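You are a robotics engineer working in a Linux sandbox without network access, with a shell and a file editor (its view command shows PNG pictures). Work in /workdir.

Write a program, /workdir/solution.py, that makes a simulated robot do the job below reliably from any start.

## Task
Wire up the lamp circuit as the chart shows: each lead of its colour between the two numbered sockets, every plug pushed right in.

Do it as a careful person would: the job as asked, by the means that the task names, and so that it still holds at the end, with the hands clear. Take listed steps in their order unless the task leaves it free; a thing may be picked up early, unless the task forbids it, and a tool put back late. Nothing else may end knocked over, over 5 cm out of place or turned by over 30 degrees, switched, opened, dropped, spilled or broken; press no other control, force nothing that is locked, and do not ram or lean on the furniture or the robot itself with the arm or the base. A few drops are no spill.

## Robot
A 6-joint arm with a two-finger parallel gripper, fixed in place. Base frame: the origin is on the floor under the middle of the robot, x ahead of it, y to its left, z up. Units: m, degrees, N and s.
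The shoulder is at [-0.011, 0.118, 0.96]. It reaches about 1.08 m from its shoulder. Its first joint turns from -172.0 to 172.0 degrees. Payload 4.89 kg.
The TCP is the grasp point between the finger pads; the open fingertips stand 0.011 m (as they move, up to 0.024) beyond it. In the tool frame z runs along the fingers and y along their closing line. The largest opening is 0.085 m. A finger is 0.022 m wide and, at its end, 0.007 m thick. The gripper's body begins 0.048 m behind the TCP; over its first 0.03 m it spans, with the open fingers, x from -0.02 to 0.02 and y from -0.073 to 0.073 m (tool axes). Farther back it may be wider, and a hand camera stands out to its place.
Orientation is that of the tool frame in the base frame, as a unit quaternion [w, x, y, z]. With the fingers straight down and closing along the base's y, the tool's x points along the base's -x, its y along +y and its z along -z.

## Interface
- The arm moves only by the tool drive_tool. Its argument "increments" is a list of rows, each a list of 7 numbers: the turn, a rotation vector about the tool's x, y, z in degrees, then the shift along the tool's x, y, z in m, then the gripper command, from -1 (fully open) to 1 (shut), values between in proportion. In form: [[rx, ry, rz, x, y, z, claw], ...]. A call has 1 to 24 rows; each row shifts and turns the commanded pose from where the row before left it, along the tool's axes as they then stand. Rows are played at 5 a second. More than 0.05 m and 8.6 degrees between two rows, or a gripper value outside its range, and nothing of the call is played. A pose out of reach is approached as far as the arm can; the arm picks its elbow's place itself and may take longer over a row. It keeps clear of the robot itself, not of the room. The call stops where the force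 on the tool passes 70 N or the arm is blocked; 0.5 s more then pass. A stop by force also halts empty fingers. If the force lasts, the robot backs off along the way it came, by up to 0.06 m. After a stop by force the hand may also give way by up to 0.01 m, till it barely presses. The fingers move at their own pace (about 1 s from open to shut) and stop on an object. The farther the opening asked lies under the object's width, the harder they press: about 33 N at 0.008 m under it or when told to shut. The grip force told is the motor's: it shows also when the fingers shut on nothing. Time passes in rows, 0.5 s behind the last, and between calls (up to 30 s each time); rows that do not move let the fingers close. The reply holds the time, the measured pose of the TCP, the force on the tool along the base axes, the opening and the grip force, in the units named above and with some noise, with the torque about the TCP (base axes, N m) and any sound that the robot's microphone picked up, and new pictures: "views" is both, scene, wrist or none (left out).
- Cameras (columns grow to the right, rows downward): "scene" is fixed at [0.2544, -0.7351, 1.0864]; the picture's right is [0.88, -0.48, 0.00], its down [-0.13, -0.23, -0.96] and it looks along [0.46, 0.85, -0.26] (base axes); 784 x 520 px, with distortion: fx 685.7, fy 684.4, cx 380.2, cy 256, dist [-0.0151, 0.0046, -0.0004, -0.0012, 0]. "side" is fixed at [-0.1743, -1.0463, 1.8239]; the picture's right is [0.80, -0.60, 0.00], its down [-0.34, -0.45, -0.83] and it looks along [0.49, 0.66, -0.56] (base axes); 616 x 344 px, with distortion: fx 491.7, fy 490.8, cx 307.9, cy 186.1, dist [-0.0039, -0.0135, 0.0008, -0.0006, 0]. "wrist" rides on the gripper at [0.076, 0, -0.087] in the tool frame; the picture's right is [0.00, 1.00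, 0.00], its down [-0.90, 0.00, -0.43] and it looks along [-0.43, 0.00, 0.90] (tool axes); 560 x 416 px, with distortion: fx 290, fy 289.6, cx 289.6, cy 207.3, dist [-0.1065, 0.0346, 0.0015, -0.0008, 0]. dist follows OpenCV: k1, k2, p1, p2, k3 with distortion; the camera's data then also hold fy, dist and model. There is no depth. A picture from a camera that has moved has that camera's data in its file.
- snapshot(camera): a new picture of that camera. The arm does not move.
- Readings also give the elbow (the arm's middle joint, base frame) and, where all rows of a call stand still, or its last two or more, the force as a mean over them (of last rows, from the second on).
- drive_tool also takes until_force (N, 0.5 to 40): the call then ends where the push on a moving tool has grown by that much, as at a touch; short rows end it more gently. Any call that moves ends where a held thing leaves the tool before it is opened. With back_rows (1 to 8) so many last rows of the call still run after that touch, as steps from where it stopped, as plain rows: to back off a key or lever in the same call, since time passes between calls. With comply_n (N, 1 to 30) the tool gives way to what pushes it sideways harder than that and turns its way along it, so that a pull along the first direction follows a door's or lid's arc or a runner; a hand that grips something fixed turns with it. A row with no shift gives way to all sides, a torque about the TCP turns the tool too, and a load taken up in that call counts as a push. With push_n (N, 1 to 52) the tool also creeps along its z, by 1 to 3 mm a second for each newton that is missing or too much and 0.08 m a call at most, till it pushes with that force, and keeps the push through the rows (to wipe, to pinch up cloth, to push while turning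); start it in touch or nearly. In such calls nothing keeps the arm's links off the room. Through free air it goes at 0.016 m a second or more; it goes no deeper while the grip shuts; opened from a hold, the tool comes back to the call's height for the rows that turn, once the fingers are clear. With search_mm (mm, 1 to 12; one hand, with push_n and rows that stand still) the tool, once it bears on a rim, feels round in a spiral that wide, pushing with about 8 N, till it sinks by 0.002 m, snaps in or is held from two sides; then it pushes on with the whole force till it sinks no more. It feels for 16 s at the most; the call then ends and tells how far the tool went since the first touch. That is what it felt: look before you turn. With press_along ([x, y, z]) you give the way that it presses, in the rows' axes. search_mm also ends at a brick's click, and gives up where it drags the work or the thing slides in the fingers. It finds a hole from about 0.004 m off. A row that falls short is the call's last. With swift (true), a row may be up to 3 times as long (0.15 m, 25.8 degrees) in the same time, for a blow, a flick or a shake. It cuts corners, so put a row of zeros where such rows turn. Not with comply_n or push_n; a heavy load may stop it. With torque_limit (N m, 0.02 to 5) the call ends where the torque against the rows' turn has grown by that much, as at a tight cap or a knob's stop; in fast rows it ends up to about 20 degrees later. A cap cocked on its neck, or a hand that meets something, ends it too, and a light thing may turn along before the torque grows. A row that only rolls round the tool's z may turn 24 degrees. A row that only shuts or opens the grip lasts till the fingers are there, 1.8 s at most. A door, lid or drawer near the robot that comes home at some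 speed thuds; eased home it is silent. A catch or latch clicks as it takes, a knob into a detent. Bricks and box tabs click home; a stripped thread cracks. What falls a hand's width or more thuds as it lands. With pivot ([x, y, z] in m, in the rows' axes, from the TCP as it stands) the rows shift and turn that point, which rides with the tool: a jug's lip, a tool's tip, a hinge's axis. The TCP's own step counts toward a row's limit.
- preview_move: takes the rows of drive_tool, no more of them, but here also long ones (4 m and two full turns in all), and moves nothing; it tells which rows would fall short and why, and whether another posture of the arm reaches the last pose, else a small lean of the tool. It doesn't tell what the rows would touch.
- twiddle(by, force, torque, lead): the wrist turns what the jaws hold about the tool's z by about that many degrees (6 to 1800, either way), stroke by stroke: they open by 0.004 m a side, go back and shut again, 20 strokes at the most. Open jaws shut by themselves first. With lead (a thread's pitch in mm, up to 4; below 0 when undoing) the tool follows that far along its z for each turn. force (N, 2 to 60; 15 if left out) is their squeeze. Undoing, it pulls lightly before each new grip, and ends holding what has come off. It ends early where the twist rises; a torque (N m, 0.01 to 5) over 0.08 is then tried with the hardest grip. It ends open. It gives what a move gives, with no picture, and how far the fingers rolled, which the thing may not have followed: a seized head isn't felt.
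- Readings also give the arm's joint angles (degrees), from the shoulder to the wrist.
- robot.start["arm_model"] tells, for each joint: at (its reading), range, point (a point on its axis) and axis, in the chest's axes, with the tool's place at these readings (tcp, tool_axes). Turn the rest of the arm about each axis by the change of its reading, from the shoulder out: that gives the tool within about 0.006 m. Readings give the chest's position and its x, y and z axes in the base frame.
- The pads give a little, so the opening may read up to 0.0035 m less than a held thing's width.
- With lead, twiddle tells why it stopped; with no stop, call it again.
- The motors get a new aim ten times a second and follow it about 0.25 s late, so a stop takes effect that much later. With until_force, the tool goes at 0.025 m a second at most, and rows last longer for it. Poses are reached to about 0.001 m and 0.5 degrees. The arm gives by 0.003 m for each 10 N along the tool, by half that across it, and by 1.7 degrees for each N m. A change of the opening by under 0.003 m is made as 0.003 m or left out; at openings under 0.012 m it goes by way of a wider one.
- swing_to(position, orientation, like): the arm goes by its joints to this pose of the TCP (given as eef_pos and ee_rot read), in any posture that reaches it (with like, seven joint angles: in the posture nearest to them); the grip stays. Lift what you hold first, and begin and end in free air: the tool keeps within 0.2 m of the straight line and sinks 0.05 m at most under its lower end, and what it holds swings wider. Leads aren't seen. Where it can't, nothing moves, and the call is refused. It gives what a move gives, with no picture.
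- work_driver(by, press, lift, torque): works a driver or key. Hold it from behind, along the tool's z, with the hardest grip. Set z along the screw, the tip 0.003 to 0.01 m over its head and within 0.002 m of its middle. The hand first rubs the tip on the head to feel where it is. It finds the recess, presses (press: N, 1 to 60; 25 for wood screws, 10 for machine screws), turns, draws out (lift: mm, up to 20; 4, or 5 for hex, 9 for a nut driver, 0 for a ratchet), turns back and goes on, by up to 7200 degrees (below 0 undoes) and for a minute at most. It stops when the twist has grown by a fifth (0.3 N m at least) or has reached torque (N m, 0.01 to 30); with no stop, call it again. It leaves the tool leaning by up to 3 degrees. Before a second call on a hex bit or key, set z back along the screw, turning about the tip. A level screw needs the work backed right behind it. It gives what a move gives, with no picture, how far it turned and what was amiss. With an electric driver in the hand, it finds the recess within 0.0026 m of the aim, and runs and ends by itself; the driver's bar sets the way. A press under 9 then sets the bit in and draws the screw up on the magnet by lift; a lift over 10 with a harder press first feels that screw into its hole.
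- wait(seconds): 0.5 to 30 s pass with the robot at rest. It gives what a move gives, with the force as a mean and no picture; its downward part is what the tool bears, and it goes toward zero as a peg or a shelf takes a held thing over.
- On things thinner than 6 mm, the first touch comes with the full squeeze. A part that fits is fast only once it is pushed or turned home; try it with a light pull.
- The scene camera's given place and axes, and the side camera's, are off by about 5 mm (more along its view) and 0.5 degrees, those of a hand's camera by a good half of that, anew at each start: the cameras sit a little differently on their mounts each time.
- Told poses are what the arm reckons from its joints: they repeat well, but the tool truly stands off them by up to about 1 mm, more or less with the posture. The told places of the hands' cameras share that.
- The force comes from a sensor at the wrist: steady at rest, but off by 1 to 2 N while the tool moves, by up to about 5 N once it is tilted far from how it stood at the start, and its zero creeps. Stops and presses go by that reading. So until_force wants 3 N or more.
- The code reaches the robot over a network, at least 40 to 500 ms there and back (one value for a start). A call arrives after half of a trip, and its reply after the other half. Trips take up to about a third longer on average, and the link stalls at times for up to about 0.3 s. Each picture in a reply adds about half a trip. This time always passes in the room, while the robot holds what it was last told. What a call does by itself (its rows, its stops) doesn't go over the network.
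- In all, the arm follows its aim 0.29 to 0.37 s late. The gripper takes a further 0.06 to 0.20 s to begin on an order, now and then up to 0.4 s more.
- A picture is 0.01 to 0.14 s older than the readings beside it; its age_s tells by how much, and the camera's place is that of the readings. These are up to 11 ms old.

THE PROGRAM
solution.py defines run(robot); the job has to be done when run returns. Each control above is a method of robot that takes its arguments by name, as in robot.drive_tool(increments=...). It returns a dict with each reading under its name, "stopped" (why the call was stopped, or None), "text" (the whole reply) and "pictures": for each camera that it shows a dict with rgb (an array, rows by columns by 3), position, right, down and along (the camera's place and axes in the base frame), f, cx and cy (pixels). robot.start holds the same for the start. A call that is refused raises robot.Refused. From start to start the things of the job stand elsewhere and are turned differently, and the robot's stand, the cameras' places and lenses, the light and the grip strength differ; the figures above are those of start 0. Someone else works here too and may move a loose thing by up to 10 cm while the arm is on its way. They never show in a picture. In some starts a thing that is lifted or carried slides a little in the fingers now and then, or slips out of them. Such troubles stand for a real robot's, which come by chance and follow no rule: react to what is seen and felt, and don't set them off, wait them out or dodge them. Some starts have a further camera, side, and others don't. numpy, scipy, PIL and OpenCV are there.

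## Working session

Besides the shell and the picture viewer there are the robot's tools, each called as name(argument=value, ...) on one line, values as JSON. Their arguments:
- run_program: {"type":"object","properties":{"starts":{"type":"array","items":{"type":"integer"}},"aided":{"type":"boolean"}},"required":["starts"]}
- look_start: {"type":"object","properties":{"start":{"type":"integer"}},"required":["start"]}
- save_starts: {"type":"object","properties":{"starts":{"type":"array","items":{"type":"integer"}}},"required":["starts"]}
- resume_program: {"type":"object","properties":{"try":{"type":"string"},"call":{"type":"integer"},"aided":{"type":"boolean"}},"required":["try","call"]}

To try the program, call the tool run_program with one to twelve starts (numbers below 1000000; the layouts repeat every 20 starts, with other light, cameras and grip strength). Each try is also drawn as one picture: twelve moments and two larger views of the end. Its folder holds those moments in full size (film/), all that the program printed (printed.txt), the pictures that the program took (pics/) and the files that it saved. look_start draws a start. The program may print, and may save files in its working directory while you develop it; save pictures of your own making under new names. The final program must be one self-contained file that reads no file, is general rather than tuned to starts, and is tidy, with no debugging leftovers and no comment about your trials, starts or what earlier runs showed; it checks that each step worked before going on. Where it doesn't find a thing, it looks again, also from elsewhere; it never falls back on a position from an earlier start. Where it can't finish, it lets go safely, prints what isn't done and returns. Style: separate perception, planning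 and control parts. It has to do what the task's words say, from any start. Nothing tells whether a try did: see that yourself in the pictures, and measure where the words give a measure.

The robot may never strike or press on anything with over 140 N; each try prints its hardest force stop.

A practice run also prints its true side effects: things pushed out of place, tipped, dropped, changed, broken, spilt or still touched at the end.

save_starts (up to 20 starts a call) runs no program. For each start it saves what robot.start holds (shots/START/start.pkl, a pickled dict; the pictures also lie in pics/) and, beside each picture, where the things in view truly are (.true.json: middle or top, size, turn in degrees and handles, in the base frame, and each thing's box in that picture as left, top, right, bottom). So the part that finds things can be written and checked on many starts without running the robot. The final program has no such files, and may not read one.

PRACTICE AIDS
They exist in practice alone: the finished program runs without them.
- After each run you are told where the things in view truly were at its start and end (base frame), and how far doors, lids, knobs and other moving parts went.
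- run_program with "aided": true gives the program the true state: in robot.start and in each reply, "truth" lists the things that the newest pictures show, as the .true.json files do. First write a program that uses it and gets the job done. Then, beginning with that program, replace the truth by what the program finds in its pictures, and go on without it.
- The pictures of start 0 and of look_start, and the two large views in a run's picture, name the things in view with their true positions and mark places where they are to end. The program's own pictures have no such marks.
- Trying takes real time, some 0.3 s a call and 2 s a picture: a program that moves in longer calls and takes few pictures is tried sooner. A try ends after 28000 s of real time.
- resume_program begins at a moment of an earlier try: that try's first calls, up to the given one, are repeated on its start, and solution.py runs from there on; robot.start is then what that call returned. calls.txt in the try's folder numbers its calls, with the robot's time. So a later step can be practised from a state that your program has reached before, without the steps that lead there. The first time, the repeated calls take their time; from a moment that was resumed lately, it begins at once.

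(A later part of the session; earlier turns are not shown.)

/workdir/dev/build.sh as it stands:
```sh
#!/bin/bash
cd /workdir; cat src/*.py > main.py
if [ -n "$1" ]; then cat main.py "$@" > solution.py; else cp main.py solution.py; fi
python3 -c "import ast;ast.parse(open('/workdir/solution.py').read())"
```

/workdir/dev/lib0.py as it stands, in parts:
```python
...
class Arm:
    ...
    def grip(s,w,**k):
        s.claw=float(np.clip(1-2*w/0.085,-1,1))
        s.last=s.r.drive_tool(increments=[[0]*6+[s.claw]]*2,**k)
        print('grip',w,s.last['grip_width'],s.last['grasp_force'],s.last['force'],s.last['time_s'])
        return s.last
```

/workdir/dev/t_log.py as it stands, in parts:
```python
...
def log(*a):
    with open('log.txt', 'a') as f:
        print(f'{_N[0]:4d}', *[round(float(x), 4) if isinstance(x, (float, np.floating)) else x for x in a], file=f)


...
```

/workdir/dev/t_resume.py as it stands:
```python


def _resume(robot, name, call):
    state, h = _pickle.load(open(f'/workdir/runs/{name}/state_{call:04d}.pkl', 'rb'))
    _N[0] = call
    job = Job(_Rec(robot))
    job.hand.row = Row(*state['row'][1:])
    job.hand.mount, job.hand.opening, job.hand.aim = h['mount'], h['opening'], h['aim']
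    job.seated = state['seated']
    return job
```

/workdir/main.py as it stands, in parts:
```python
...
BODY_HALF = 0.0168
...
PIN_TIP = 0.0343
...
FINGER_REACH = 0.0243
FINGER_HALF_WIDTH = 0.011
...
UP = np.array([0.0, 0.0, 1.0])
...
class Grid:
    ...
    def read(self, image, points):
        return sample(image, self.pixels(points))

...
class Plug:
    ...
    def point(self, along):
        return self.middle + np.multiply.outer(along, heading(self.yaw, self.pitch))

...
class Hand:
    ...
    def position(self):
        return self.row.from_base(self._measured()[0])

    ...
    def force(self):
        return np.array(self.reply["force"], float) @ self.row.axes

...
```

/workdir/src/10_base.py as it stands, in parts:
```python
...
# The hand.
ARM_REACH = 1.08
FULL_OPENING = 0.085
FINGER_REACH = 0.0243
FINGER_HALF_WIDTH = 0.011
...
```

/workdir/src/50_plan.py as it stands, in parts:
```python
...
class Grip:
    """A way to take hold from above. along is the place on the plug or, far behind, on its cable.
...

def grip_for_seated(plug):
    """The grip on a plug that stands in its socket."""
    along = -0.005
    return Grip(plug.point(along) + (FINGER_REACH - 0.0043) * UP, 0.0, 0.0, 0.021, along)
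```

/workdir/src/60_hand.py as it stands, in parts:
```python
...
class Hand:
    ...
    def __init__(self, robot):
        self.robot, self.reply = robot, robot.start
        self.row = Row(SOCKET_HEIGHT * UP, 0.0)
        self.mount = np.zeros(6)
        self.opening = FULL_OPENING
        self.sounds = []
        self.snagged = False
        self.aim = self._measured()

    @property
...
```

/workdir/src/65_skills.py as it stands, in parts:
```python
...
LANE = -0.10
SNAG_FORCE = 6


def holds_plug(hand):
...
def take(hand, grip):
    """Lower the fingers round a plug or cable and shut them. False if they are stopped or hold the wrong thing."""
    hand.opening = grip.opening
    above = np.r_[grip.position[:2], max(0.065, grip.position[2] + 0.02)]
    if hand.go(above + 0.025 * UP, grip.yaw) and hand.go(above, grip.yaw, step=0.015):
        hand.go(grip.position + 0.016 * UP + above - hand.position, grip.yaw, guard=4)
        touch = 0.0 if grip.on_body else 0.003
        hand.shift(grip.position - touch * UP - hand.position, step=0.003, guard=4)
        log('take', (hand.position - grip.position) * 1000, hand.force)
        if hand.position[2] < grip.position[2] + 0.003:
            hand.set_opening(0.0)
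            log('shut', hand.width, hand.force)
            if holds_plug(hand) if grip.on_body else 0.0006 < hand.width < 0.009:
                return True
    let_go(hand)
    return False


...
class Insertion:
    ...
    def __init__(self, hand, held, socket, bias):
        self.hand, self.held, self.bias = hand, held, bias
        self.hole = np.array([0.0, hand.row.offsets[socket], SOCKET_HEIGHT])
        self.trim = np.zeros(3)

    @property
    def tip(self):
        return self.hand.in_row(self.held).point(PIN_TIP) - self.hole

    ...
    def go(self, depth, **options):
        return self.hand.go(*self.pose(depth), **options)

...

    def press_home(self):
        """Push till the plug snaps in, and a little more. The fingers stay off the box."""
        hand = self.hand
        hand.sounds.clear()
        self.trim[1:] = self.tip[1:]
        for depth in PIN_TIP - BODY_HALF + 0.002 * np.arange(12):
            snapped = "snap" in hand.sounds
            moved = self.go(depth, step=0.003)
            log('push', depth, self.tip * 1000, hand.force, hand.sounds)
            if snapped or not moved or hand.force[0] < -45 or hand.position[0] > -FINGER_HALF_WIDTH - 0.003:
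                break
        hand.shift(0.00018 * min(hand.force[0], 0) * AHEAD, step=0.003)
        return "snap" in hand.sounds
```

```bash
        if hand.position[0] > LANE:
            hand.shift((LANE - hand.position[0]) * AHEAD, step=0.005, guard=15)
        lay_down(hand, replace(grip, yaw=0.0), insertion.held, free_spot(mosaic, move, hand.position), 0.0)
        return False

    def advance(self, mosaic, moves):
        """Plug in the next plug, or prepare for that."""
        if self.make_way(mosaic, moves):
            return
        move = moves[0]
        near = self.scout.inspect(move.plug, self.seated_plugs)
        if near:
            grip = grip_for_socket(near)
            show_near(near, [grip, grip_for_clearing(near, self.tried)])
            log('grip', grip)
            if grip is None or grip.risk > 1.2 + self.setbacks[move.socket]:
                self.uncover(near, mosaic, moves)
            elif self.plug_in(near.plug, grip, mosaic, move):
                self.tried = []
                return
        self.setbacks[move.socket] += 1

    def press_again(self, plug, gap):
        plug = replace(plug, middle=plug.middle - gap * AHEAD)
        log('reseat', plug.socket + 1, gap * 1000)
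        if take(self.hand, grip_for_seated(plug)):
            Insertion(self.hand, self.hand.in_hand(plug), plug.socket, self.bias).press_home()
            let_go(self.hand)

    def check_plugs(self):
        """Look at the seated plugs, press home those that stand out, and forget those that are gone."""
        self.hand.snagged = False
        self.hand.sounds.clear()
        gaps = self.scout.gaps(self.seated_plugs)
        for plug in self.seated_plugs:
            k = plug.socket
            for attempt in range(4):
                if gaps[k] is not None and gaps[k] < LARGEST_GAP:
                    break
                if attempt and gaps[k] is not None:
                    self.press_again(plug, gaps[k])
                gaps.update(self.scout.gaps([plug]))
                if gaps[k] is None:
                    del self.seated[k]
                    break
        self.home = {k for k in self.seated if gaps[k] < LARGEST_GAP}

    def work(self):
        if not self.seated and not self.scout.survey():
            return
        hand, misses = self.hand, 0
        for _ in range(MOST_ROUNDS):
            mark(self)
            if hand.snagged or "pop" in hand.sounds or misses == 1 or len(self.seated) == len(SOCKET_SPACING):
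                self.check_plugs()
            if len(self.seated) == len(SOCKET_SPACING) and not hand.snagged or misses > 4:
                return
            mosaic = self.scout.overview(misses)
            leads = self.find_leads(mosaic)
            moves = plan_moves(leads, self.seated, hand.row.offsets, self.setbacks)
            show(self, mosaic, leads, moves[0] if moves else None)
            misses = 0 if moves else misses + 1
            if moves:
                self.advance(mosaic, moves)
        self.check_plugs()

    def finish(self):
        """Leave the hand empty and clear, and say what is not done."""
        hand = self.hand
        if hand.opening == 0:
            set_down(hand)
        if self.seated:
            hand.go([-0.2, hand.position[1], CLEAR_OF_LEADS])
        for wire in WIRES:
            if not set(wire.sockets) <= self.home:
                print(f"Not done: the {wire.colour} lead from {wire.sockets[0] + 1} to {wire.sockets[1] + 1}.")


def run(robot):
    job = Job(robot)
    try:
        job.work()
    except robot.Refused as refusal:
        print(f"A move was refused: {refusal}")
    job.finish()
E
python3 - <<'E'
p='/workdir/dev/t_log.py'; s=open(p).read()
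s=s.replace("state = {k: v for k, v in job.__dict__.items() if k != 'hand'}","state = {k: v for k, v in job.__dict__.items() if k not in ('hand', 'scout', 'ways_made')}; state['row'] = job.hand.row")
s=s.replace("b{g.retreat * 1000:.0f}","b{g.slide * 1000:.0f}")
s=s.replace("print('seated', _JOB and len(_JOB[0].seated),","print('home', _JOB and len(_JOB[0].home),")
open(p,'w').write(s)
p='/workdir/dev/t_resume.py'; s=open(p).read()
s=s.replace("job.row = job.hand.row","job.hand.row")
open(p,'w').write(s)
p='/workdir/dev/brief.py'; s=open(p).read()
s=s.replace("        elif w=='spot': pass\n","        elif w=='spot': cur+=f' to({f[0]:.0f},{f[1]:.0f})'\n        elif w=='gap': cur+=f' GAP{f}' if f[1]>1.0 or f[2]<0.2 or f[3]<0.12 else ''\n")
s=s.replace("        elif w=='!': cur+='' if 'snap None' in l else","        elif w=='!': cur+='' if 'snap None' in l or 'it sank and bears' in l else")
s=s.replace("cur+=f' ENTER{f[:3]}' if f[0]<4 else ''","cur+=f' enter{f[0]:.0f}' if f[0]<4 else ''").replace("cur+=f' SEARCH{f[:3]}'","cur+=f' SEARCH{f[:3]}' if f[0]<9 or max(abs(f[1]),abs(f[2]))>1.2 else ''")
open(p,'w').write(s)
E
cat > dev/t_check.py <<'E'
def run(robot):
    job = _resume(robot, '010_start4', 708); hand = job.hand
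    hand.shift(0.03 * UP, guard=6)
    job.work(); job.finish()
    _pickle.dump(_PICS, open('pics.pkl', 'wb'))
E
dev/build.sh dev/t_log.py dev/t_resume.py dev/t_check.py
cat > dev/c2.py <<'E'
from u import *
from main import *
import main
main.log=lambda *a: None
class H: pass
def job_at(r,n):
    j=Job.__new__(Job); j.hand=H(); j.hand.row=r.row; j.seated=r.state(n)[0]['seated']; return j
if __name__=='__main__':
  for a in sys.argv[1:]:
    name,n=a.split(':'); r=Run(name); n=int(n)
    ns=[k for k in sorted(r.file) if k<=n][-3:]
    m=Mosaic([Sheet(r.view(k),r.row,WHOLE_BENCH,FULL_OPENING) for k in ns]); j=job_at(r,n)
    t=time.time(); leads=j.find_leads(m); moves=plan_moves(leads,j.seated,r.row.offsets,Counter())
    print(a,round(time.time()-t,1),' | '.join(f"{l.plugs[0].colour[:3]}:{l.score:.1f} "+' '.join(f'({p.middle[0]*1e3:.0f},{p.middle[1]*1e3:.0f},{p.yaw:.0f})' for p in l.plugs) for l in leads))
    print('   order',[mv.socket+1 for mv in moves],'way',[(w.plug.colour,w.plug.middle[:2]*1e3,free_spot(m,w,w.plug.middle,loops_before(moves,w,r.row.offsets),[o.plug for o in moves if o is not w])*1e3) for w in (in_the_way(moves,r.row.offsets) if moves else [])])
E
cd dev; python3 c2.py 010_start0:{18,79,148,350,554} 010_start3:{18,55,105,341} 010_start4:{18,203}
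```

```text
010_start0:18 4.5 red:2.1 (-138,138,13) (-128,95,13) | red:2.1 (-121,347,22) (-101,311,20) | yel:1.8 (-201,-215,-26) (-181,-175,-24) | yel:2.0 (-142,41,26) (-121,3,26) | gre:2.0 (-100,195,-20) (-83,235,-20) | blu:2.0 (-190,-328,-32) (-167,-291,-32) | bla:1.8 (-188,-68,-13) (-198,-113,-13)
   order [9, 6, 12, 14, 13, 10, 3, 2, 1, 5, 4, 7, 8, 11] way [('black', array([-188.,  -68.]), array([-155.,  -55.]))]
010_start0:79 3.5 red:2.1 (-102,311,20) (-122,347,22) | red:2.1 (-128,95,13) (-138,138,15) | yel:2.0 (-122,2,26) (-142,41,26) | yel:1.8 (-185,-249,-26) (-173,-167,-20) | gre:2.0 (-100,195,-20) (-82,235,-20) | bla:1.7 (-187,-68,-13) (-197,-114,-13)
   order [9, 6, 13, 10, 3, 2, 1, 5, 4, 7, 8, 11] way [('black', array([-187.,  -68.]), array([-155.,  -55.]))]
010_start0:148 3.0 red:2.1 (-139,137,15) (-128,95,13) | red:2.0 (-102,328,62) (-124,323,92) | yel:1.8 (-173,-167,-20) (-185,-249,-26) | yel:2.0 (-122,2,26) (-142,41,26) | bla:1.7 (-187,-68,-13) (-197,-114,-13)
   order [3, 2, 1, 5, 9, 6, 4, 7, 8, 11] way []
010_start0:350 2.0 yel:1.8 (-172,-168,-22) (-185,-249,-26) | yel:2.0 (-122,2,26) (-142,41,26) | bla:1.7 (-198,-113,-13) (-187,-68,-13)
   order [9, 6, 4, 7, 8, 11] way [('black', array([-187.,  -68.]), array([-155.,  -55.]))]
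010_start0:554 1.1 yel:2.9 (-17,53,0) (-84,-65,-18)
   order [9] way []
010_start3:18 4.8 red:2.1 (-81,330,28) (-63,290,24) | red:2.2 (-113,89,0) (-113,133,2) | yel:2.1 (-67,-226,0) (-69,-271,-4) | yel:2.1 (-151,33,36) (-127,-4,34) | gre:2.2 (-122,226,12) (-110,193,12) | blu:2.2 (-98,-341,-18) (-113,-383,-20) | bla:2.2 (-106,-106,6) (-113,-62,10)
   order [13, 10, 3, 2, 1, 5, 4, 7, 8, 11, 9, 6, 12, 14] way [('yellow', array([ -69., -271.]), array([-125., -250.]))]
010_start3:55 6.0 red:2.1 (-112,133,2) (-113,89,0) | red:0.5 (-82,267,72) | yel:2.1 (-65,-226,0) (-67,-271,-4) | yel:2.1 (-151,33,36) (-126,-3,34) | gre:3.2 (-17,-292,0) (-145,-150,28) | blu:2.2 (-113,-383,-20) (-98,-341,-18) | bla:2.3 (-105,-105,6) (-112,-61,10)
   order [10, 2, 1, 5, 4, 7, 8, 11, 9, 6, 12, 14] way []
010_start3:105 5.4 red:2.2 (-113,89,-2) (-167,167,-2) | red:2.0 (-85,272,40) (-75,259,32) | yel:2.0 (-67,-271,-2) (-66,-227,-2) | yel:2.1 (-151,33,36) (-126,-3,34) | blu:2.2 (-99,-341,-18) (-113,-383,-20) | bla:2.3 (-106,-105,6) (-112,-61,10)
   order [3, 2, 5, 1, 4, 7, 8, 11, 9, 6, 12, 14] way []
010_start3:341 3.8 red:2.0 (-179,218,-20) (-181,291,20) | yel:2.1 (-66,-227,-2) (-68,-270,-2) | yel:2.1 (-125,-3,34) (-151,33,36) | blu:2.2 (-113,-383,-20) (-98,-341,-18) | bla:2.2 (-105,-105,6) (-112,-61,10)
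   order [2, 3, 4, 7, 8, 11, 9, 6, 12, 14] way []
010_start4:18 4.4 red:2.1 (-88,114,15) (-78,71,13) | red:2.0 (-148,319,13) (-139,275,11) | yel:1.9 (-90,-199,13) (-70,-241,13) | yel:2.0 (-53,-44,-6) (-49,0,-6) | gre:2.0 (-50,264,-28) (-73,226,-30) | blu:2.0 (-126,-293,-26) (-148,-334,-20) | bla:2.2 (-84,-96,-17) (-97,-138,-18)
   order [4, 7, 8, 11, 12, 14, 13, 10, 3, 2, 1, 5, 6, 9] way [('yellow', array([-49.,   0.]), array([-115.,   30.]))]
010_start4:203 3.0 yel:2.0 (-53,-44,-6) (-50,0,-4) | yel:1.8 (-91,-199,13) (-71,-241,13) | blu:2.0 (-142,-339,-24) (-125,-294,-28) | bla:2.2 (-97,-138,-18) (-84,-96,-17)
   order [4, 7, 6, 9, 8, 11, 12, 14] way [('yellow', array([-50.,   0.]), array([-115.,   50.]))]
```

resume_program(try="010_start4", call=708)

```text
start 4: the program ran to its end; ended at 1453 s after 68 calls; force stops 0; side effects: none; picture: runs/012_start4/film.png
truly, at the start (base frame, m): red lead middle [0.587, -0.012, 0.742]; red plug middle [0.707, 0.039, 0.746], turned -77.0 degrees; red plug middle [0.717, -0.004, 0.746], turned -77.0 degrees; red lead middle [0.528, 0.195, 0.742]; red plug middle [0.649, 0.244, 0.746], turned -77.0 degrees; red plug middle [0.658, 0.201, 0.746], turned -77.0 degrees; yellow lead middle [0.593, -0.33, 0.743]; yellow plug middle [0.706, -0.273, 0.746], turned -77.0 degrees; yellow plug middle [0.725, -0.315, 0.746], turned -77.0 degrees; yellow lead middle [0.616, -0.087, 0.742]; yellow plug middle [0.745, -0.075, 0.746], turned -94.0 degrees; yellow plug middle [0.742, -0.119, 0.746], turned -94.0 degrees; black lead middle [0.584, -0.154, 0.742]; black plug middle [0.713, -0.172, 0.746], turned -107.0 degrees; black plug middle [0.7, -0.214, 0.746], turned -108.0 degrees; green lead middle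 [0.615, 0.179, 0.744]
truly, at the end (base frame, m): red lead middle [0.669, 0.149, 0.751]; red plug middle [0.781, 0.268, 0.766], turned -90.0 degrees; red plug middle [0.781, 0.031, 0.766], turned -90.0 degrees; red lead middle [0.654, 0.186, 0.75]; red plug middle [0.781, 0.217, 0.766], turned -90.0 degrees; red plug middle [0.781, 0.15, 0.766], turned -90.0 degrees; yellow lead middle [0.662, -0.232, 0.756]; yellow plug middle [0.781, -0.14, 0.766], turned -90.0 degrees; yellow plug middle [0.781, -0.27, 0.766], turned -90.0 degrees; yellow lead middle [0.661, -0.113, 0.75]; yellow plug middle [0.781, -0.021, 0.766], turned -90.0 degrees; yellow plug middle [0.781, -0.204, 0.766], turned -90.0 degrees; black lead middle [0.662, 0.007, 0.749]; black plug middle [0.781, 0.097, 0.766], turned -90.0 degrees; black plug middle [0.781, -0.088, 0.766], turned -90.0 degrees; green lead middle [0.665, -0.328, 0.753]
```

```bash
cd /workdir && cut -c1-110 runs/012_start4/log.txt | grep -v ' gap .* -\?0\.[0-9] ' ; cat runs/012_start4/printed.txt; nproc
```

```text
 709 == seated [1, 2, 3, 4, 5, 6, 7, 8, 9, 10, 11, 12, 13, 14]
 715 gap 6 7.0 0.43 0.66
 721 reseat 11 3.6
 725 take [-0.2  0.6 -0.2] [ 0.3 -1.4 -0.3]
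 726 shut 0.0127 [ 0.  -3.7  1.4]
 727 push 0.0175 [14.1  0.  -0.5] [-8.3 -2.8  1.6] []
 728 push 0.0195 [15.9 -0.1 -0.8] [-10.4  -1.9   2.2] []
 729 push 0.0215 [17.6 -0.1 -0.6] [-12.4  -2.1   2. ] []
 730 push 0.0235 [17.6 -0.1 -0.7] [-16.8  -2.2   2.8] []
 731 push 0.0255 [17.6 -0.1 -0.9] [-23.5  -1.5   4.4] []
 732 push 0.0275 [17.5 -0.1 -0.9] [-28.6  -3.2   5.5] []
 733 push 0.0295 [19.   0.1 -1.3] [-30.   -2.4   4.6] []
 734 push 0.0315 [21.1  0.  -1.8] [-30.4  -2.3   5.2] []
 735 push 0.0335 [22.4 -0.1 -2.1] [-32.3  -2.4   3.2] []
 736 push 0.0355 [23.9 -0.4 -2.6] [-32.8  -2.4   4. ] []
 737 push 0.0375 [26.2 -0.3 -2.8] [-32.6  -1.9   3.1] []
 740 caught [ -11.  -194.8   51.7] [-0.4 -1.3  0. ]
 746 gap 6 5.8 0.43 0.5
 746 reseat 6 5.8
 750 take [0.9 0.3 0.7] [-0.1 -1.5  0.5]
 751 shut 0.0136 [-0.2 -2.   0.4]
 752 push 0.0175 [13.2 -0.2 -0.2] [-19.4  -5.2   3. ] []
 753    ! snap None
 753 push 0.0195 [17.2 -0.2 -0. ] [-14.5  -4.6   1.5] ['snap']
 754 push 0.0215 [17.2 -0.2 -0.1] [-19.5  -4.7   2.5] ['snap']
 765 leads  | move None
 765 == seated [1, 2, 3, 4, 5, 6, 7, 8, 9, 10, 11, 12, 13, 14]
 771 gap 6 1.0 0.44 0.67
2
```

```bash
cd /workdir && python3 - <<'E'
p='/workdir/src/50_plan.py'; s=open(p).read()
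a=s.index("def grip_for_seated")
s=s[:a]+'''def grip_for_seated(plug):
    """The grip on the sleeve of a plug in its socket, from which the fingers push on the body's rear face."""
    along = -BODY_HALF - FINGER_HALF_WIDTH - 0.002
    return Grip(plug.point(along) + (FINGER_REACH - 0.005) * UP, 0.0, 0.0, 0.021, along)
'''
open(p,'w').write(s)
p='/workdir/src/65_skills.py'; s=open(p).read()
s=s.replace('''        touch = 0.0 if grip.on_body else 0.003
''','''        touch = 0.003 if grip.position[2] < FINGER_REACH + 0.001 else 0.0
''')
a=s.index("    def press_home")
s=s[:a]+'''    def press_home(self):
        """Push till the plug snaps in, and a little more; give up where the fingers slide along it."""
        hand, home = self.hand, PIN_TIP - BODY_HALF
        hand.sounds.clear()
        self.trim[1:] = self.tip[1:]
        for depth in home + 0.002 * np.arange(12):
            snapped = "snap" in hand.sounds
            moved = self.go(depth, step=0.003)
            log('push', depth, self.tip * 1000, hand.force, hand.sounds)
            sliding = self.tip[0] > home + 0.004 or hand.position[0] > -FINGER_HALF_WIDTH - 0.005
            if snapped or sliding or not moved or hand.force[0] < -LARGEST_PUSH:
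                break
        self.go(self.tip[0] + 0.001, step=0.004)
        return "snap" in hand.sounds
'''
s=s.replace("SNAG_FORCE = 6\n","SNAG_FORCE = 6\nLARGEST_PUSH = 42\n")
open(p,'w').write(s)
E
dev/build.sh dev/t_log.py dev/t_resume.py dev/t_check.py
```

```text
(no output)
```

resume_program(try="010_start4", call=708)

```text
start 4: the program ran to its end; ended at 1488 s after 84 calls; force stops 0; side effects: none; picture: runs/013_start4/film.png
truly, at the start (base frame, m): red lead middle [0.587, -0.012, 0.742]; red plug middle [0.707, 0.039, 0.746], turned -77.0 degrees; red plug middle [0.717, -0.004, 0.746], turned -77.0 degrees; red lead middle [0.528, 0.195, 0.742]; red plug middle [0.649, 0.244, 0.746], turned -77.0 degrees; red plug middle [0.658, 0.201, 0.746], turned -77.0 degrees; yellow lead middle [0.593, -0.33, 0.743]; yellow plug middle [0.706, -0.273, 0.746], turned -77.0 degrees; yellow plug middle [0.725, -0.315, 0.746], turned -77.0 degrees; yellow lead middle [0.616, -0.087, 0.742]; yellow plug middle [0.745, -0.075, 0.746], turned -94.0 degrees; yellow plug middle [0.742, -0.119, 0.746], turned -94.0 degrees; black lead middle [0.584, -0.154, 0.742]; black plug middle [0.713, -0.172, 0.746], turned -107.0 degrees; black plug middle [0.7, -0.214, 0.746], turned -108.0 degrees; green lead middle [0.615, 0.179, 0.744]
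truly, at the end (base frame, m): red lead middle [0.669, 0.149, 0.751]; red plug middle [0.781, 0.268, 0.766], turned -90.0 degrees; red plug middle [0.781, 0.031, 0.766], turned -90.0 degrees; red lead middle [0.654, 0.186, 0.75]; red plug middle [0.781, 0.217, 0.766], turned -90.0 degrees; red plug middle [0.781, 0.15, 0.766], turned -90.0 degrees; yellow lead middle [0.664, -0.236, 0.755]; yellow plug middle [0.781, -0.14, 0.766], turned -90.0 degrees; yellow plug middle [0.781, -0.27, 0.766], turned -89.0 degrees; yellow lead middle [0.658, -0.115, 0.75]; yellow plug middle [0.776, -0.022, 0.766], turned -89.0 degrees; yellow plug middle [0.781, -0.204, 0.766], turned -90.0 degrees; black lead middle [0.662, 0.006, 0.749]; black plug middle [0.781, 0.097, 0.766], turned -90.0 degrees; black plug middle [0.781, -0.088, 0.766], turned -90.0 degrees; green lead middle [0.664, -0.327, 0.753]
Not done: the yellow lead from 6 to 9.
```

```bash
cd /workdir && cut -c1-110 runs/013_start4/log.txt | grep -v ' gap .* -\?0\.[0-9] ' ; cat runs/013_start4/printed.txt; dev/build.sh dev/t_log.py
```

```text
 709 == seated [1, 2, 3, 4, 5, 6, 7, 8, 9, 10, 11, 12, 13, 14]
 713 gap 11 3.8 0.54 0.6
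 715 gap 6 6.8 0.44 0.67
 721 reseat 11 3.8
 725 take [-0.4 -0.4 -0.2] [ 0.  -0.6  0.2]
 726 shut 0.0077 [ 0.1 -1.6  0.3]
 727 push 0.0175 [14.8  0.2 -0.7] [-8.7 -1.3  1.1] []
 728 push 0.0195 [15.1 -0.  -0.8] [-13.1  -0.    2.2] []
 729 push 0.0215 [16.3 -0.1 -1.4] [-17.   -0.1   4.4] []
 730 push 0.0235 [17.4 -0.3 -1.1] [-18.5   0.5   4.3] []
 731 push 0.0255 [17.4 -0.4 -1.5] [-26.8  -0.    5.2] []
 732 push 0.0275 [17.5 -0.5 -1.6] [-31.3   1.1   6.2] []
 733 push 0.0295 [17.4 -0.4 -2.1] [-37.2   1.3   7.6] []
 734 push 0.0315 [17.5 -0.2 -2.6] [-43.6   1.5   8.2] []
 741 gap 6 5.8 0.47 0.5
 741 reseat 6 5.8
 745 take [ 0.4  0.7 -0.6] [-0.8 -1.4  0.1]
 746 shut 0.0081 [-0.5 -2.2  1. ]
 747 push 0.0175 [11.9 -0.1 -1.1] [-16.6  -3.2   3.4] []
 748 push 0.0195 [12.1 -0.5 -1.8] [-20.5  -2.1   4.8] []
 749 push 0.0215 [12.2 -0.5 -2.3] [-26.5  -3.5   6. ] []
 750 push 0.0235 [12.1 -0.5 -2.8] [-33.5  -3.6   7.6] []
 751 push 0.0255 [12.1 -0.3 -3. ] [-37.7  -2.9   9. ] []
 752 push 0.0275 [13.  -0.4 -3.6] [-42.1  -2.9   9.4] []
 757 gap 6 5.4 0.43 0.51
 757 reseat 6 5.4
 761 take [ 0.5  0.  -0.1] [ 0.2 -1.4  0.5]
 762 shut 0.0081 [ 0.9 -1.   0.8]
 763 push 0.0175 [12.2 -0.4 -0.7] [-13.6  -1.9   2.8] []
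 764 push 0.0195 [12.3 -0.3 -1.4] [-18.8  -2.7   3.8] []
 765 push 0.0215 [12.4 -0.2 -2. ] [-25.9  -2.8   5.8] []
 766 push 0.0235 [12.3 -0.1 -2.4] [-30.5  -2.4   7. ] []
 767 push 0.0255 [12.4 -0.1 -2.7] [-37.   -2.6   8.8] []
 768 push 0.0275 [13.1 -0.1 -3.2] [-41.9  -3.    9.6] []
 769 push 0.0295 [13.2 -0.2 -3.6] [-47.3  -2.3   9.7] []
 774 gap 6 5.0 0.54 0.47
 774 reseat 6 5.0
 778 take [ 0.2 -0.5  0.1] [ 0.  -1.3  0.1]
 779 shut 0.0077 [ 0.6 -1.2  0.4]
 780 push 0.0175 [12.4  0.  -1.8] [-15.7  -2.9   3.9] []
 781 push 0.0195 [12.4 -0.  -2.3] [-22.7  -2.9   6. ] []
 782 push 0.0215 [12.5  0.1 -2.9] [-26.8  -2.2   6.4] []
 783 push 0.0235 [12.5  0.1 -3.1] [-33.6  -1.7   8.7] []
 784 push 0.0255 [12.6  0.1 -3.7] [-39.4  -4.    9.1] []
 785 push 0.0275 [13.5  0.1 -4.1] [-41.1  -3.    9.8] []
 786 push 0.0295 [13.7  0.2 -4.3] [-46.6  -1.9  11. ] []
 791 gap 6 4.8 0.53 0.45
Not done: the yellow lead from 6 to 9.
```

```bash
cd /workdir && python3 - <<'E'
p='/workdir/src/65_skills.py'; s=open(p).read()
a=s.index("    def press_home")
s=s[:a]+'''    def press_home(self):
        """Push till the plug snaps in, and a little more; give up where the fingers slide along it.

        The arm gives under the push and would wedge the pin, so the hand yields to side forces.
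        """
        hand, home = self.hand, PIN_TIP - BODY_HALF
        hand.sounds.clear()
        self.trim[1:] = self.tip[1:]
        for depth in home + 0.002 * np.arange(12):
            snapped = "snap" in hand.sounds
            moved = self.go(depth, step=0.003)
            log('push', depth, self.tip * 1000, hand.force, hand.sounds)
            sliding = self.tip[0] > home + 0.004 or hand.position[0] > -FINGER_HALF_WIDTH - 0.005
            if snapped or sliding or not moved or hand.force[0] < -LARGEST_PUSH:
                break
            self.trim += ARM_GIVE * (0, 0.7, 1) * (hand.force - self.no_load)
        self.trim[1:] = self.tip[1:]
        self.go(self.tip[0] + 0.001, step=0.004)
        return "snap" in hand.sounds
'''
s=s.replace('''        self.trim = np.zeros(3)

''','''        self.trim = np.zeros(3)
        self.no_load = hand.idle_force

''')
s=s.replace('''        hand.go(grip.position + 0.016 * UP + above - hand.position, grip.yaw, guard=4)
''','''        hand.idle_force = hand.force
        hand.go(grip.position + 0.016 * UP + above - hand.position, grip.yaw, guard=4)
''')
s=s.replace("        self.no_load = hand.idle_force\n","").replace("self.no_load","hand.idle_force")
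open(p,'w').write(s)
p='/workdir/src/60_hand.py'; s=open(p).read()
s=s.replace("        self.snagged = False\n","        self.snagged = False\n        self.idle_force = np.zeros(3)\n")
open(p,'w').write(s)
p='/workdir/src/10_base.py'; s=open(p).read()
s=s.replace("ARM_REACH = 1.08\n","ARM_REACH = 1.08\nARM_GIVE = np.array([0.00015, 0.00015, 0.0003])  # per newton, with the fingers down\n")
open(p,'w').write(s)
E
dev/build.sh dev/t_log.py dev/t_resume.py dev/t_check.py
```

```text
(no output)
```

resume_program(try="010_start4", call=708)

```text
start 4: the program ran to its end; ended at 1428 s after 50 calls; force stops 0; side effects: none; picture: runs/014_start4/film.png
truly, at the start (base frame, m): red lead middle [0.587, -0.012, 0.742]; red plug middle [0.707, 0.039, 0.746], turned -77.0 degrees; red plug middle [0.717, -0.004, 0.746], turned -77.0 degrees; red lead middle [0.528, 0.195, 0.742]; red plug middle [0.649, 0.244, 0.746], turned -77.0 degrees; red plug middle [0.658, 0.201, 0.746], turned -77.0 degrees; yellow lead middle [0.593, -0.33, 0.743]; yellow plug middle [0.706, -0.273, 0.746], turned -77.0 degrees; yellow plug middle [0.725, -0.315, 0.746], turned -77.0 degrees; yellow lead middle [0.616, -0.087, 0.742]; yellow plug middle [0.745, -0.075, 0.746], turned -94.0 degrees; yellow plug middle [0.742, -0.119, 0.746], turned -94.0 degrees; black lead middle [0.584, -0.154, 0.742]; black plug middle [0.713, -0.172, 0.746], turned -107.0 degrees; black plug middle [0.7, -0.214, 0.746], turned -108.0 degrees; green lead middle [0.615, 0.179, 0.744]
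truly, at the end (base frame, m): red lead middle [0.669, 0.149, 0.751]; red plug middle [0.781, 0.268, 0.766], turned -90.0 degrees; red plug middle [0.781, 0.031, 0.766], turned -90.0 degrees; red lead middle [0.654, 0.186, 0.75]; red plug middle [0.781, 0.217, 0.766], turned -90.0 degrees; red plug middle [0.781, 0.15, 0.766], turned -90.0 degrees; yellow lead middle [0.664, -0.236, 0.755]; yellow plug middle [0.781, -0.14, 0.766], turned -90.0 degrees; yellow plug middle [0.781, -0.27, 0.766], turned -89.0 degrees; yellow lead middle [0.661, -0.113, 0.75]; yellow plug middle [0.781, -0.021, 0.766], turned -90.0 degrees; yellow plug middle [0.781, -0.204, 0.766], turned -90.0 degrees; black lead middle [0.662, 0.006, 0.749]; black plug middle [0.781, 0.097, 0.766], turned -90.0 degrees; black plug middle [0.781, -0.088, 0.766], turned -90.0 degrees; green lead middle [0.665, -0.327, 0.753]
```

```bash
cd /workdir && cut -c1-110 runs/014_start4/log.txt | grep -v ' gap .* -\?0\.[0-9] ' ; cat runs/014_start4/printed.txt; dev/build.sh dev/t_log.py
```

```text
 709 == seated [1, 2, 3, 4, 5, 6, 7, 8, 9, 10, 11, 12, 13, 14]
 715 gap 6 7.0 0.43 0.66
 721 gap 11 3.8 0.48 0.6
 721 reseat 11 3.8
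 725 take [ 0.3 -0.   0.5] [ 0.2 -0.3  0.4]
 726 shut 0.0077 [ 0.3 -1.   0.8]
 727 push 0.0175 [13.7  0.  -0.6] [-9.  -1.5  2.2] []
 728 push 0.0195 [13.9  0.  -0.9] [-14.6  -1.5   4. ] []
 729 push 0.0215 [16.9 -0.1 -0.9] [-10.9  -1.3  -0.3] []
 730 push 0.0235 [17.4 -0.1 -0.8] [-18.6  -1.9   2.2] []
 731 push 0.0255 [17.1 -0.2 -1. ] [-22.7  -1.    1.3] []
 732 push 0.0275 [17.2 -0.3 -1.2] [-28.2  -1.5   3. ] []
 733 push 0.0295 [17.3 -0.4 -1.5] [-35.8  -0.4   3.9] []
 734 push 0.0315 [17.3 -0.5 -1.8] [-40.8  -1.9   2.7] []
 735 push 0.0335 [17.4 -0.6 -1.9] [-43.9  -1.2   1. ] []
 742 gap 6 5.6 0.46 0.5
 742 reseat 6 5.6
 746 take [ 0.4  0.3 -0. ] [ 0.1 -1.6  0.7]
 747 shut 0.0081 [ 0.5 -1.8  1.3]
 748 push 0.0175 [12.1 -0.  -1.5] [-15.5  -2.7   3.2] []
 749 push 0.0195 [12.5 -0.1 -1.6] [-18.1  -2.2   2.7] []
 750 push 0.0215 [13.6 -0.3 -1.5] [-20.7  -3.3   1.4] []
 751    ! snap None
 751 push 0.0235 [17.4 -0.2 -0.7] [-16.8  -2.9   0.7] ['snap']
 752 push 0.0255 [17.4 -0.2 -1. ] [-20.8  -2.5   3.3] ['snap']
```

run_program(starts=[20,21,23,25,26,27,28,29])

```text
start 20: the program ran to its end; ended at 1513 s after 639 calls; force stops 0; side effects: none; picture: runs/015_start20/film.png
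truly, at the start (base frame, m): red lead middle [0.588, 0.113, 0.742]; red plug middle [0.708, 0.163, 0.746], turned -77.0 degrees; red plug middle [0.718, 0.12, 0.746], turned -77.0 degrees; red lead middle [0.619, 0.298, 0.744]; red plug middle [0.724, 0.372, 0.746], turned -68.0 degrees; red plug middle [0.744, 0.337, 0.746], turned -68.0 degrees; yellow lead middle [0.541, -0.115, 0.742]; yellow plug middle [0.666, -0.152, 0.746], turned -116.0 degrees; yellow plug middle [0.646, -0.191, 0.746], turned -116.0 degrees; yellow lead middle [0.6, -0.01, 0.742]; yellow plug middle [0.704, 0.067, 0.746], turned -64.0 degrees; yellow plug middle [0.724, 0.028, 0.746], turned -63.0 degrees; black lead middle [0.53, -0.036, 0.742]; black plug middle [0.659, -0.044, 0.747], turned -104.0 degrees; black plug middle [0.65, -0.089, 0.746], turned -100.0 degrees; green lead middle [0.636, 0.287, 0.743]
truly, at the end (base frame, m): red lead middle [0.719, 0.251, 0.75]; red plug middle [0.831, 0.368, 0.766], turned -90.0 degrees; red plug middle [0.831, 0.131, 0.766], turned -90.0 degrees; red lead middle [0.709, 0.28, 0.763]; red plug middle [0.831, 0.25, 0.766], turned 90.0 degrees; red plug middle [0.831, 0.316, 0.766], turned 92.0 degrees; yellow lead middle [0.708, -0.121, 0.751]; yellow plug middle [0.831, -0.041, 0.766], turned -90.0 degrees; yellow plug middle [0.831, -0.17, 0.766], turned -90.0 degrees; yellow lead middle [0.711, -0.013, 0.751]; yellow plug middle [0.831, 0.078, 0.766], turned -90.0 degrees; yellow plug middle [0.831, -0.104, 0.766], turned -90.0 degrees; black lead middle [0.712, 0.114, 0.75]; black plug middle [0.831, 0.198, 0.766], turned -90.0 degrees; black plug middle [0.831, 0.011, 0.766], turned -90.0 degrees; green lead middle [0.707, -0.204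, 0.75]
home 14 setbacks 7

start 21: the program ran to its end; ended at 1469 s after 565 calls; force stops 0; side effects: none; picture: runs/015_start21/film.png
truly, at the start (base frame, m): red lead middle [0.564, 0.131, 0.742]; red plug middle [0.674, 0.207, 0.746], turned -63.0 degrees; red plug middle [0.687, 0.164, 0.746], turned -63.0 degrees; red lead middle [0.523, 0.411, 0.742]; red plug middle [0.646, 0.453, 0.746], turned -81.0 degrees; red plug middle [0.653, 0.41, 0.746], turned -81.0 degrees; yellow lead middle [0.458, -0.206, 0.742]; yellow plug middle [0.569, -0.137, 0.746], turned -68.0 degrees; yellow plug middle [0.585, -0.178, 0.746], turned -68.0 degrees; yellow lead middle [0.495, 0.039, 0.743]; yellow plug middle [0.619, 0.1, 0.746], turned -73.0 degrees; yellow plug middle [0.612, 0.06, 0.746], turned -69.0 degrees; black lead middle [0.507, 0.004, 0.743]; black plug middle [0.642, 0.0, 0.746], turned -97.0 degrees; black plug middle [0.623, -0.04, 0.746], turned -98.0 degrees; green lead middle [0.561, 0.274, 0.742]
truly, at the end (base frame, m): red lead middle [0.619, 0.299, 0.751]; red plug middle [0.731, 0.418, 0.766], turned -90.0 degrees; red plug middle [0.731, 0.18, 0.766], turned -90.0 degrees; red lead middle [0.604, 0.336, 0.75]; red plug middle [0.731, 0.367, 0.766], turned -90.0 degrees; red plug middle [0.731, 0.3, 0.766], turned -90.0 degrees; yellow lead middle [0.606, -0.056, 0.75]; yellow plug middle [0.731, 0.009, 0.766], turned -90.0 degrees; yellow plug middle [0.731, -0.12, 0.766], turned -90.0 degrees; yellow lead middle [0.611, 0.037, 0.751]; yellow plug middle [0.731, 0.128, 0.766], turned -90.0 degrees; yellow plug middle [0.731, -0.054, 0.766], turned -90.0 degrees; black lead middle [0.612, 0.161, 0.751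]; black plug middle [0.731, 0.247, 0.766], turned -90.0 degrees; black plug middle [0.731, 0.061, 0.766], turned -90.0 degrees; green lead middle [0.608, -0.157, 0.75]
home 14 setbacks 3

start 23: the program ran to its end; ended at 1640 s after 731 calls; force stops 0; side effects: none; picture: runs/015_start23/film.png
truly, at the start (base frame, m): red lead middle [0.455, 0.189, 0.742]; red plug middle [0.584, 0.208, 0.746], turned -91.0 degrees; red plug middle [0.583, 0.164, 0.746], turned -91.0 degrees; red lead middle [0.51, 0.327, 0.743]; red plug middle [0.615, 0.406, 0.746], turned -61.0 degrees; red plug middle [0.633, 0.366, 0.746], turned -65.0 degrees; yellow lead middle [0.5, -0.167, 0.742]; yellow plug middle [0.629, -0.151, 0.746], turned -93.0 degrees; yellow plug middle [0.627, -0.195, 0.746], turned -93.0 degrees; yellow lead middle [0.452, 0.02, 0.742]; yellow plug middle [0.546, 0.11, 0.746], turned -56.0 degrees; yellow plug middle [0.57, 0.073, 0.746], turned -56.0 degrees; black lead middle [0.461, -0.028, 0.744]; black plug middle [0.584, 0.014, 0.746], turned -81.0 degrees; black plug middle [0.591, -0.029, 0.746], turned -81.0 degrees; green lead middle [0.455, 0.262, 0.743]
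truly, at the end (base frame, m): red lead middle [0.568, 0.294, 0.752]; red plug middle [0.681, 0.418, 0.766], turned -90.0 degrees; red plug middle [0.681, 0.181, 0.766], turned -90.0 degrees; red lead middle [0.557, 0.312, 0.751]; red plug middle [0.681, 0.367, 0.766], turned -90.0 degrees; red plug middle [0.681, 0.299, 0.766], turned -90.0 degrees; yellow lead middle [0.557, -0.065, 0.751]; yellow plug middle [0.681, 0.009, 0.766], turned -90.0 degrees; yellow plug middle [0.681, -0.12, 0.766], turned -90.0 degrees; yellow lead middle [0.561, 0.04, 0.749]; yellow plug middle [0.681, 0.128, 0.766], turned -90.0 degrees; yellow plug middle [0.681, -0.054, 0.766], turned -90.0 degrees; black lead middle [0.561, 0.155, 0.753]; black plug middle [0.681, 0.247, 0.766], turned -90.0 degrees; black plug middle [0.681, 0.062, 0.766], turned -90.0 degrees; green lead middle [0.577, -0.106, 0.75]
home 14 setbacks 9

start 25: the program ran to its end; ended at 1524 s after 602 calls; force stops 0; side effects: none; picture: runs/015_start25/film.png
truly, at the start (base frame, m): red lead middle [0.551, 0.106, 0.742]; red plug middle [0.681, 0.094, 0.746], turned -105.0 degrees; red plug middle [0.669, 0.051, 0.746], turned -105.0 degrees; red lead middle [0.546, 0.227, 0.743]; red plug middle [0.641, 0.311, 0.746], turned -65.0 degrees; red plug middle [0.669, 0.275, 0.746], turned -58.0 degrees; yellow lead middle [0.515, -0.195, 0.743]; yellow plug middle [0.644, -0.202, 0.746], turned -101.0 degrees; yellow plug middle [0.634, -0.246, 0.746], turned -102.0 degrees; yellow lead middle [0.546, -0.053, 0.742]; yellow plug middle [0.666, -0.004, 0.746], turned -77.0 degrees; yellow plug middle [0.676, -0.047, 0.746], turned -77.0 degrees; black lead middle [0.515,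 -0.134, 0.742]; black plug middle [0.64, -0.101, 0.746], turned -85.0 degrees; black plug middle [0.644, -0.145, 0.746], turned -90.0 degrees; green lead middle [0.515, 0.201, 0.745]
truly, at the end (base frame, m): red lead middle [0.631, 0.172, 0.755]; red plug middle [0.732, 0.318, 0.766], turned -90.0 degrees; red plug middle [0.732, 0.08, 0.766], turned -90.0 degrees; red lead middle [0.605, 0.238, 0.749]; red plug middle [0.732, 0.266, 0.766], turned -90.0 degrees; red plug middle [0.732, 0.199, 0.766], turned -90.0 degrees; yellow lead middle [0.606, -0.153, 0.75]; yellow plug middle [0.731, -0.091, 0.766], turned -90.0 degrees; yellow plug middle [0.731, -0.22, 0.766], turned -90.0 degrees; yellow lead middle [0.61, -0.062, 0.752]; yellow plug middle [0.731, 0.028, 0.766], turned -90.0 degrees; yellow plug middle [0.731, -0.154, 0.766], turned -90.0 degrees; black lead middle [0.628, 0.092, 0.75]; black plug middle [0.731, 0.147, 0.766], turned -90.0 degrees; black plug middle [0.731, -0.039, 0.766], turned -90.0 degrees; green lead middle [0.608, -0.259, 0.75]
home 14 setbacks 4

start 26: the program ran to its end; ended at 1623 s after 696 calls; force stops 0; side effects: none; picture: runs/015_start26/film.png
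truly, at the start (base frame, m): red lead middle [0.535, 0.139, 0.742]; red plug middle [0.663, 0.116, 0.746], turned -109.0 degrees; red plug middle [0.648, 0.075, 0.746], turned -109.0 degrees; red lead middle [0.522, 0.355, 0.742]; red plug middle [0.651, 0.371, 0.746], turned -93.0 degrees; red plug middle [0.649, 0.327, 0.746], turned -93.0 degrees; yellow lead middle [0.576, -0.178, 0.743]; yellow plug middle [0.691, -0.238, 0.746], turned -127.0 degrees; yellow plug middle [0.664, -0.273, 0.746], turned -126.0 degrees; yellow lead middle [0.49, -0.045, 0.742]; yellow plug middle [0.618, -0.023, 0.746], turned -90.0 degrees; yellow plug middle [0.618, -0.067, 0.746], turned -90.0 degrees; black lead middle [0.523, -0.189, 0.744]; black plug middle [0.637, -0.117, 0.747], turned -70.0 degrees; black plug middle [0.648, -0.168, 0.746], turned -67.0 degrees; green lead middle [0.552, 0.27, 0.742]
truly, at the end (base frame, m): red lead middle [0.618, 0.198, 0.753]; red plug middle [0.732, 0.318, 0.766], turned -90.0 degrees; red plug middle [0.731, 0.08, 0.766], turned -90.0 degrees; red lead middle [0.605, 0.229, 0.75]; red plug middle [0.731, 0.266, 0.766], turned -90.0 degrees; red plug middle [0.731, 0.199, 0.766], turned -90.0 degrees; yellow lead middle [0.621, -0.123, 0.753]; yellow plug middle [0.731, -0.22, 0.766], turned 90.0 degrees; yellow plug middle [0.731, -0.091, 0.766], turned 90.0 degrees; yellow lead middle [0.623, -0.095, 0.75]; yellow plug middle [0.731, 0.028, 0.766], turned -90.0 degrees; yellow plug middle [0.731, -0.154, 0.766], turned -90.0 degrees; black lead middle [0.619, 0.027, 0.75]; black plug middle [0.731, 0.147, 0.766], turned -90.0 degrees; black plug middle [0.731, -0.039, 0.766], turned -90.0 degrees; green lead middle [0.607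, -0.257, 0.751]
home 14 setbacks 8

start 27: the program ran to its end; ended at 1056 s after 494 calls; force stops 0; side effects: none; picture: runs/015_start27/film.png
truly, at the start (base frame, m): red lead middle [0.489, 0.139, 0.742]; red plug middle [0.609, 0.161, 0.746], turned -85.0 degrees; red plug middle [0.624, 0.116, 0.746], turned -99.0 degrees; red lead middle [0.567, 0.338, 0.742]; red plug middle [0.693, 0.371, 0.746], turned -85.0 degrees; red plug middle [0.697, 0.327, 0.746], turned -85.0 degrees; yellow lead middle [0.565, -0.184, 0.742]; yellow plug middle [0.693, -0.161, 0.746], turned -89.0 degrees; yellow plug middle [0.694, -0.205, 0.746], turned -89.0 degrees; yellow lead middle [0.478, 0.062, 0.742]; yellow plug middle [0.607, 0.049, 0.746], turned -106.0 degrees; yellow plug middle [0.595, 0.007, 0.746], turned -106.0 degrees; black lead middle [0.564, 0.057, 0.743]; black plug middle [0.692, 0.037, 0.746], turned -109.0 degrees; black plug middle [0.678, -0.005, 0.746], turned -109.0 degrees; green lead middle [0.54, 0.23, 0.742]
truly, at the end (base frame, m): red lead middle [0.619, 0.253, 0.752]; red plug middle [0.731, 0.368, 0.766], turned -90.0 degrees; red plug middle [0.731, 0.131, 0.766], turned -90.0 degrees; red lead middle [0.605, 0.274, 0.75]; red plug middle [0.731, 0.317, 0.766], turned -90.0 degrees; red plug middle [0.731, 0.25, 0.766], turned -90.0 degrees; yellow lead middle [0.607, -0.104, 0.75]; yellow plug middle [0.731, -0.041, 0.766], turned -90.0 degrees; yellow plug middle [0.731, -0.17, 0.766], turned -90.0 degrees; yellow lead middle [0.638, 0.037, 0.753]; yellow plug middle [0.731, 0.079, 0.766], turned -90.0 degrees; yellow plug middle [0.731, -0.104, 0.766], turned -90.0 degrees; black lead middle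 [0.615, 0.092, 0.751]; black plug middle [0.731, 0.197, 0.766], turned -90.0 degrees; black plug middle [0.731, 0.011, 0.766], turned -90.0 degrees; green lead middle [0.607, -0.208, 0.75]
home 14 setbacks 1

start 28: the program ran to its end; ended at 1117 s after 523 calls; force stops 0; side effects: none; picture: runs/015_start28/film.png
truly, at the start (base frame, m): red lead middle [0.496, 0.279, 0.742]; red plug middle [0.626, 0.287, 0.746], turned -96.0 degrees; red plug middle [0.621, 0.243, 0.746], turned -96.0 degrees; red lead middle [0.527, 0.504, 0.742]; red plug middle [0.654, 0.476, 0.746], turned -112.0 degrees; red plug middle [0.638, 0.435, 0.746], turned -112.0 degrees; yellow lead middle [0.432, -0.074, 0.741]; yellow plug middle [0.561, -0.056, 0.746], turned -91.0 degrees; yellow plug middle [0.56, -0.1, 0.746], turned -91.0 degrees; yellow lead middle [0.453, 0.121, 0.742]; yellow plug middle [0.575, 0.164, 0.746], turned -80.0 degrees; yellow plug middle [0.583, 0.121, 0.746], turned -80.0 degrees; black lead middle [0.557, 0.085, 0.742]; black plug middle [0.685, 0.117, 0.746], turned -93.0 degrees; black plug middle [0.683, 0.073, 0.746], turned -93.0 degrees; green lead middle [0.564, 0.316, 0.743]
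truly, at the end (base frame, m): red lead middle [0.619, 0.349, 0.752]; red plug middle [0.731, 0.468, 0.766], turned -90.0 degrees; red plug middle [0.731, 0.23, 0.766], turned -90.0 degrees; red lead middle [0.605, 0.379, 0.75]; red plug middle [0.732, 0.416, 0.766], turned -90.0 degrees; red plug middle [0.732, 0.349, 0.766], turned -90.0 degrees; yellow lead middle [0.607, -0.002, 0.749]; yellow plug middle [0.731, 0.059, 0.766], turned -90.0 degrees; yellow plug middle [0.731, -0.07, 0.766], turned -90.0 degrees; yellow lead middle [0.612, 0.1, 0.753]; yellow plug middle [0.731, 0.178, 0.766], turned -90.0 degrees; yellow plug middle [0.731, -0.004, 0.766], turned -90.0 degrees; black lead middle [0.612, 0.194, 0.751]; black plug middle [0.732, 0.297, 0.766], turned -90.0 degrees; black plug middle [0.731, 0.111, 0.766], turned -90.0 degrees; green lead middle [0.607, -0.102, 0.75]
home 14 setbacks 1

start 29: the program ran to its end; ended at 1573 s after 683 calls; force stops 0; side effects: none; picture: runs/015_start29/film.png
truly, at the start (base frame, m): red lead middle [0.551, 0.033, 0.743]; red plug middle [0.674, 0.077, 0.746], turned -81.0 degrees; red plug middle [0.681, 0.033, 0.746], turned -82.0 degrees; red lead middle [0.488, 0.217, 0.742]; red plug middle [0.615, 0.244, 0.746], turned -88.0 degrees; red plug middle [0.617, 0.2, 0.746], turned -88.0 degrees; yellow lead middle [0.478, -0.321, 0.744]; yellow plug middle [0.579, -0.239, 0.747], turned -59.0 degrees; yellow plug middle [0.6, -0.278, 0.746], turned -66.0 degrees; yellow lead middle [0.516, -0.015, 0.743]; yellow plug middle [0.638, -0.035, 0.746], turned -106.0 degrees; yellow plug middle [0.635, -0.078, 0.746], turned -108.0 degrees; black lead middle [0.555, -0.138, 0.742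]; black plug middle [0.685, -0.14, 0.746], turned -100.0 degrees; black plug middle [0.677, -0.183, 0.746], turned -100.0 degrees; green lead middle [0.544, 0.142, 0.742]
truly, at the end (base frame, m): red lead middle [0.618, 0.147, 0.752]; red plug middle [0.731, 0.268, 0.766], turned -90.0 degrees; red plug middle [0.731, 0.031, 0.766], turned -90.0 degrees; red lead middle [0.605, 0.192, 0.75]; red plug middle [0.731, 0.217, 0.766], turned -90.0 degrees; red plug middle [0.731, 0.15, 0.766], turned -90.0 degrees; yellow lead middle [0.607, -0.198, 0.751]; yellow plug middle [0.731, -0.141, 0.766], turned -90.0 degrees; yellow plug middle [0.731, -0.27, 0.766], turned -90.0 degrees; yellow lead middle [0.611, -0.119, 0.751]; yellow plug middle [0.731, -0.021, 0.766], turned -90.0 degrees; yellow plug middle [0.731, -0.204, 0.766], turned -90.0 degrees; black lead middle [0.611, 0.005, 0.75]; black plug middle [0.731, 0.097, 0.766], turned -90.0 degrees; black plug middle [0.731, -0.088, 0.766], turned -90.0 degrees; green lead middle [0.607, -0.298, 0.75]
home 14 setbacks 8
```

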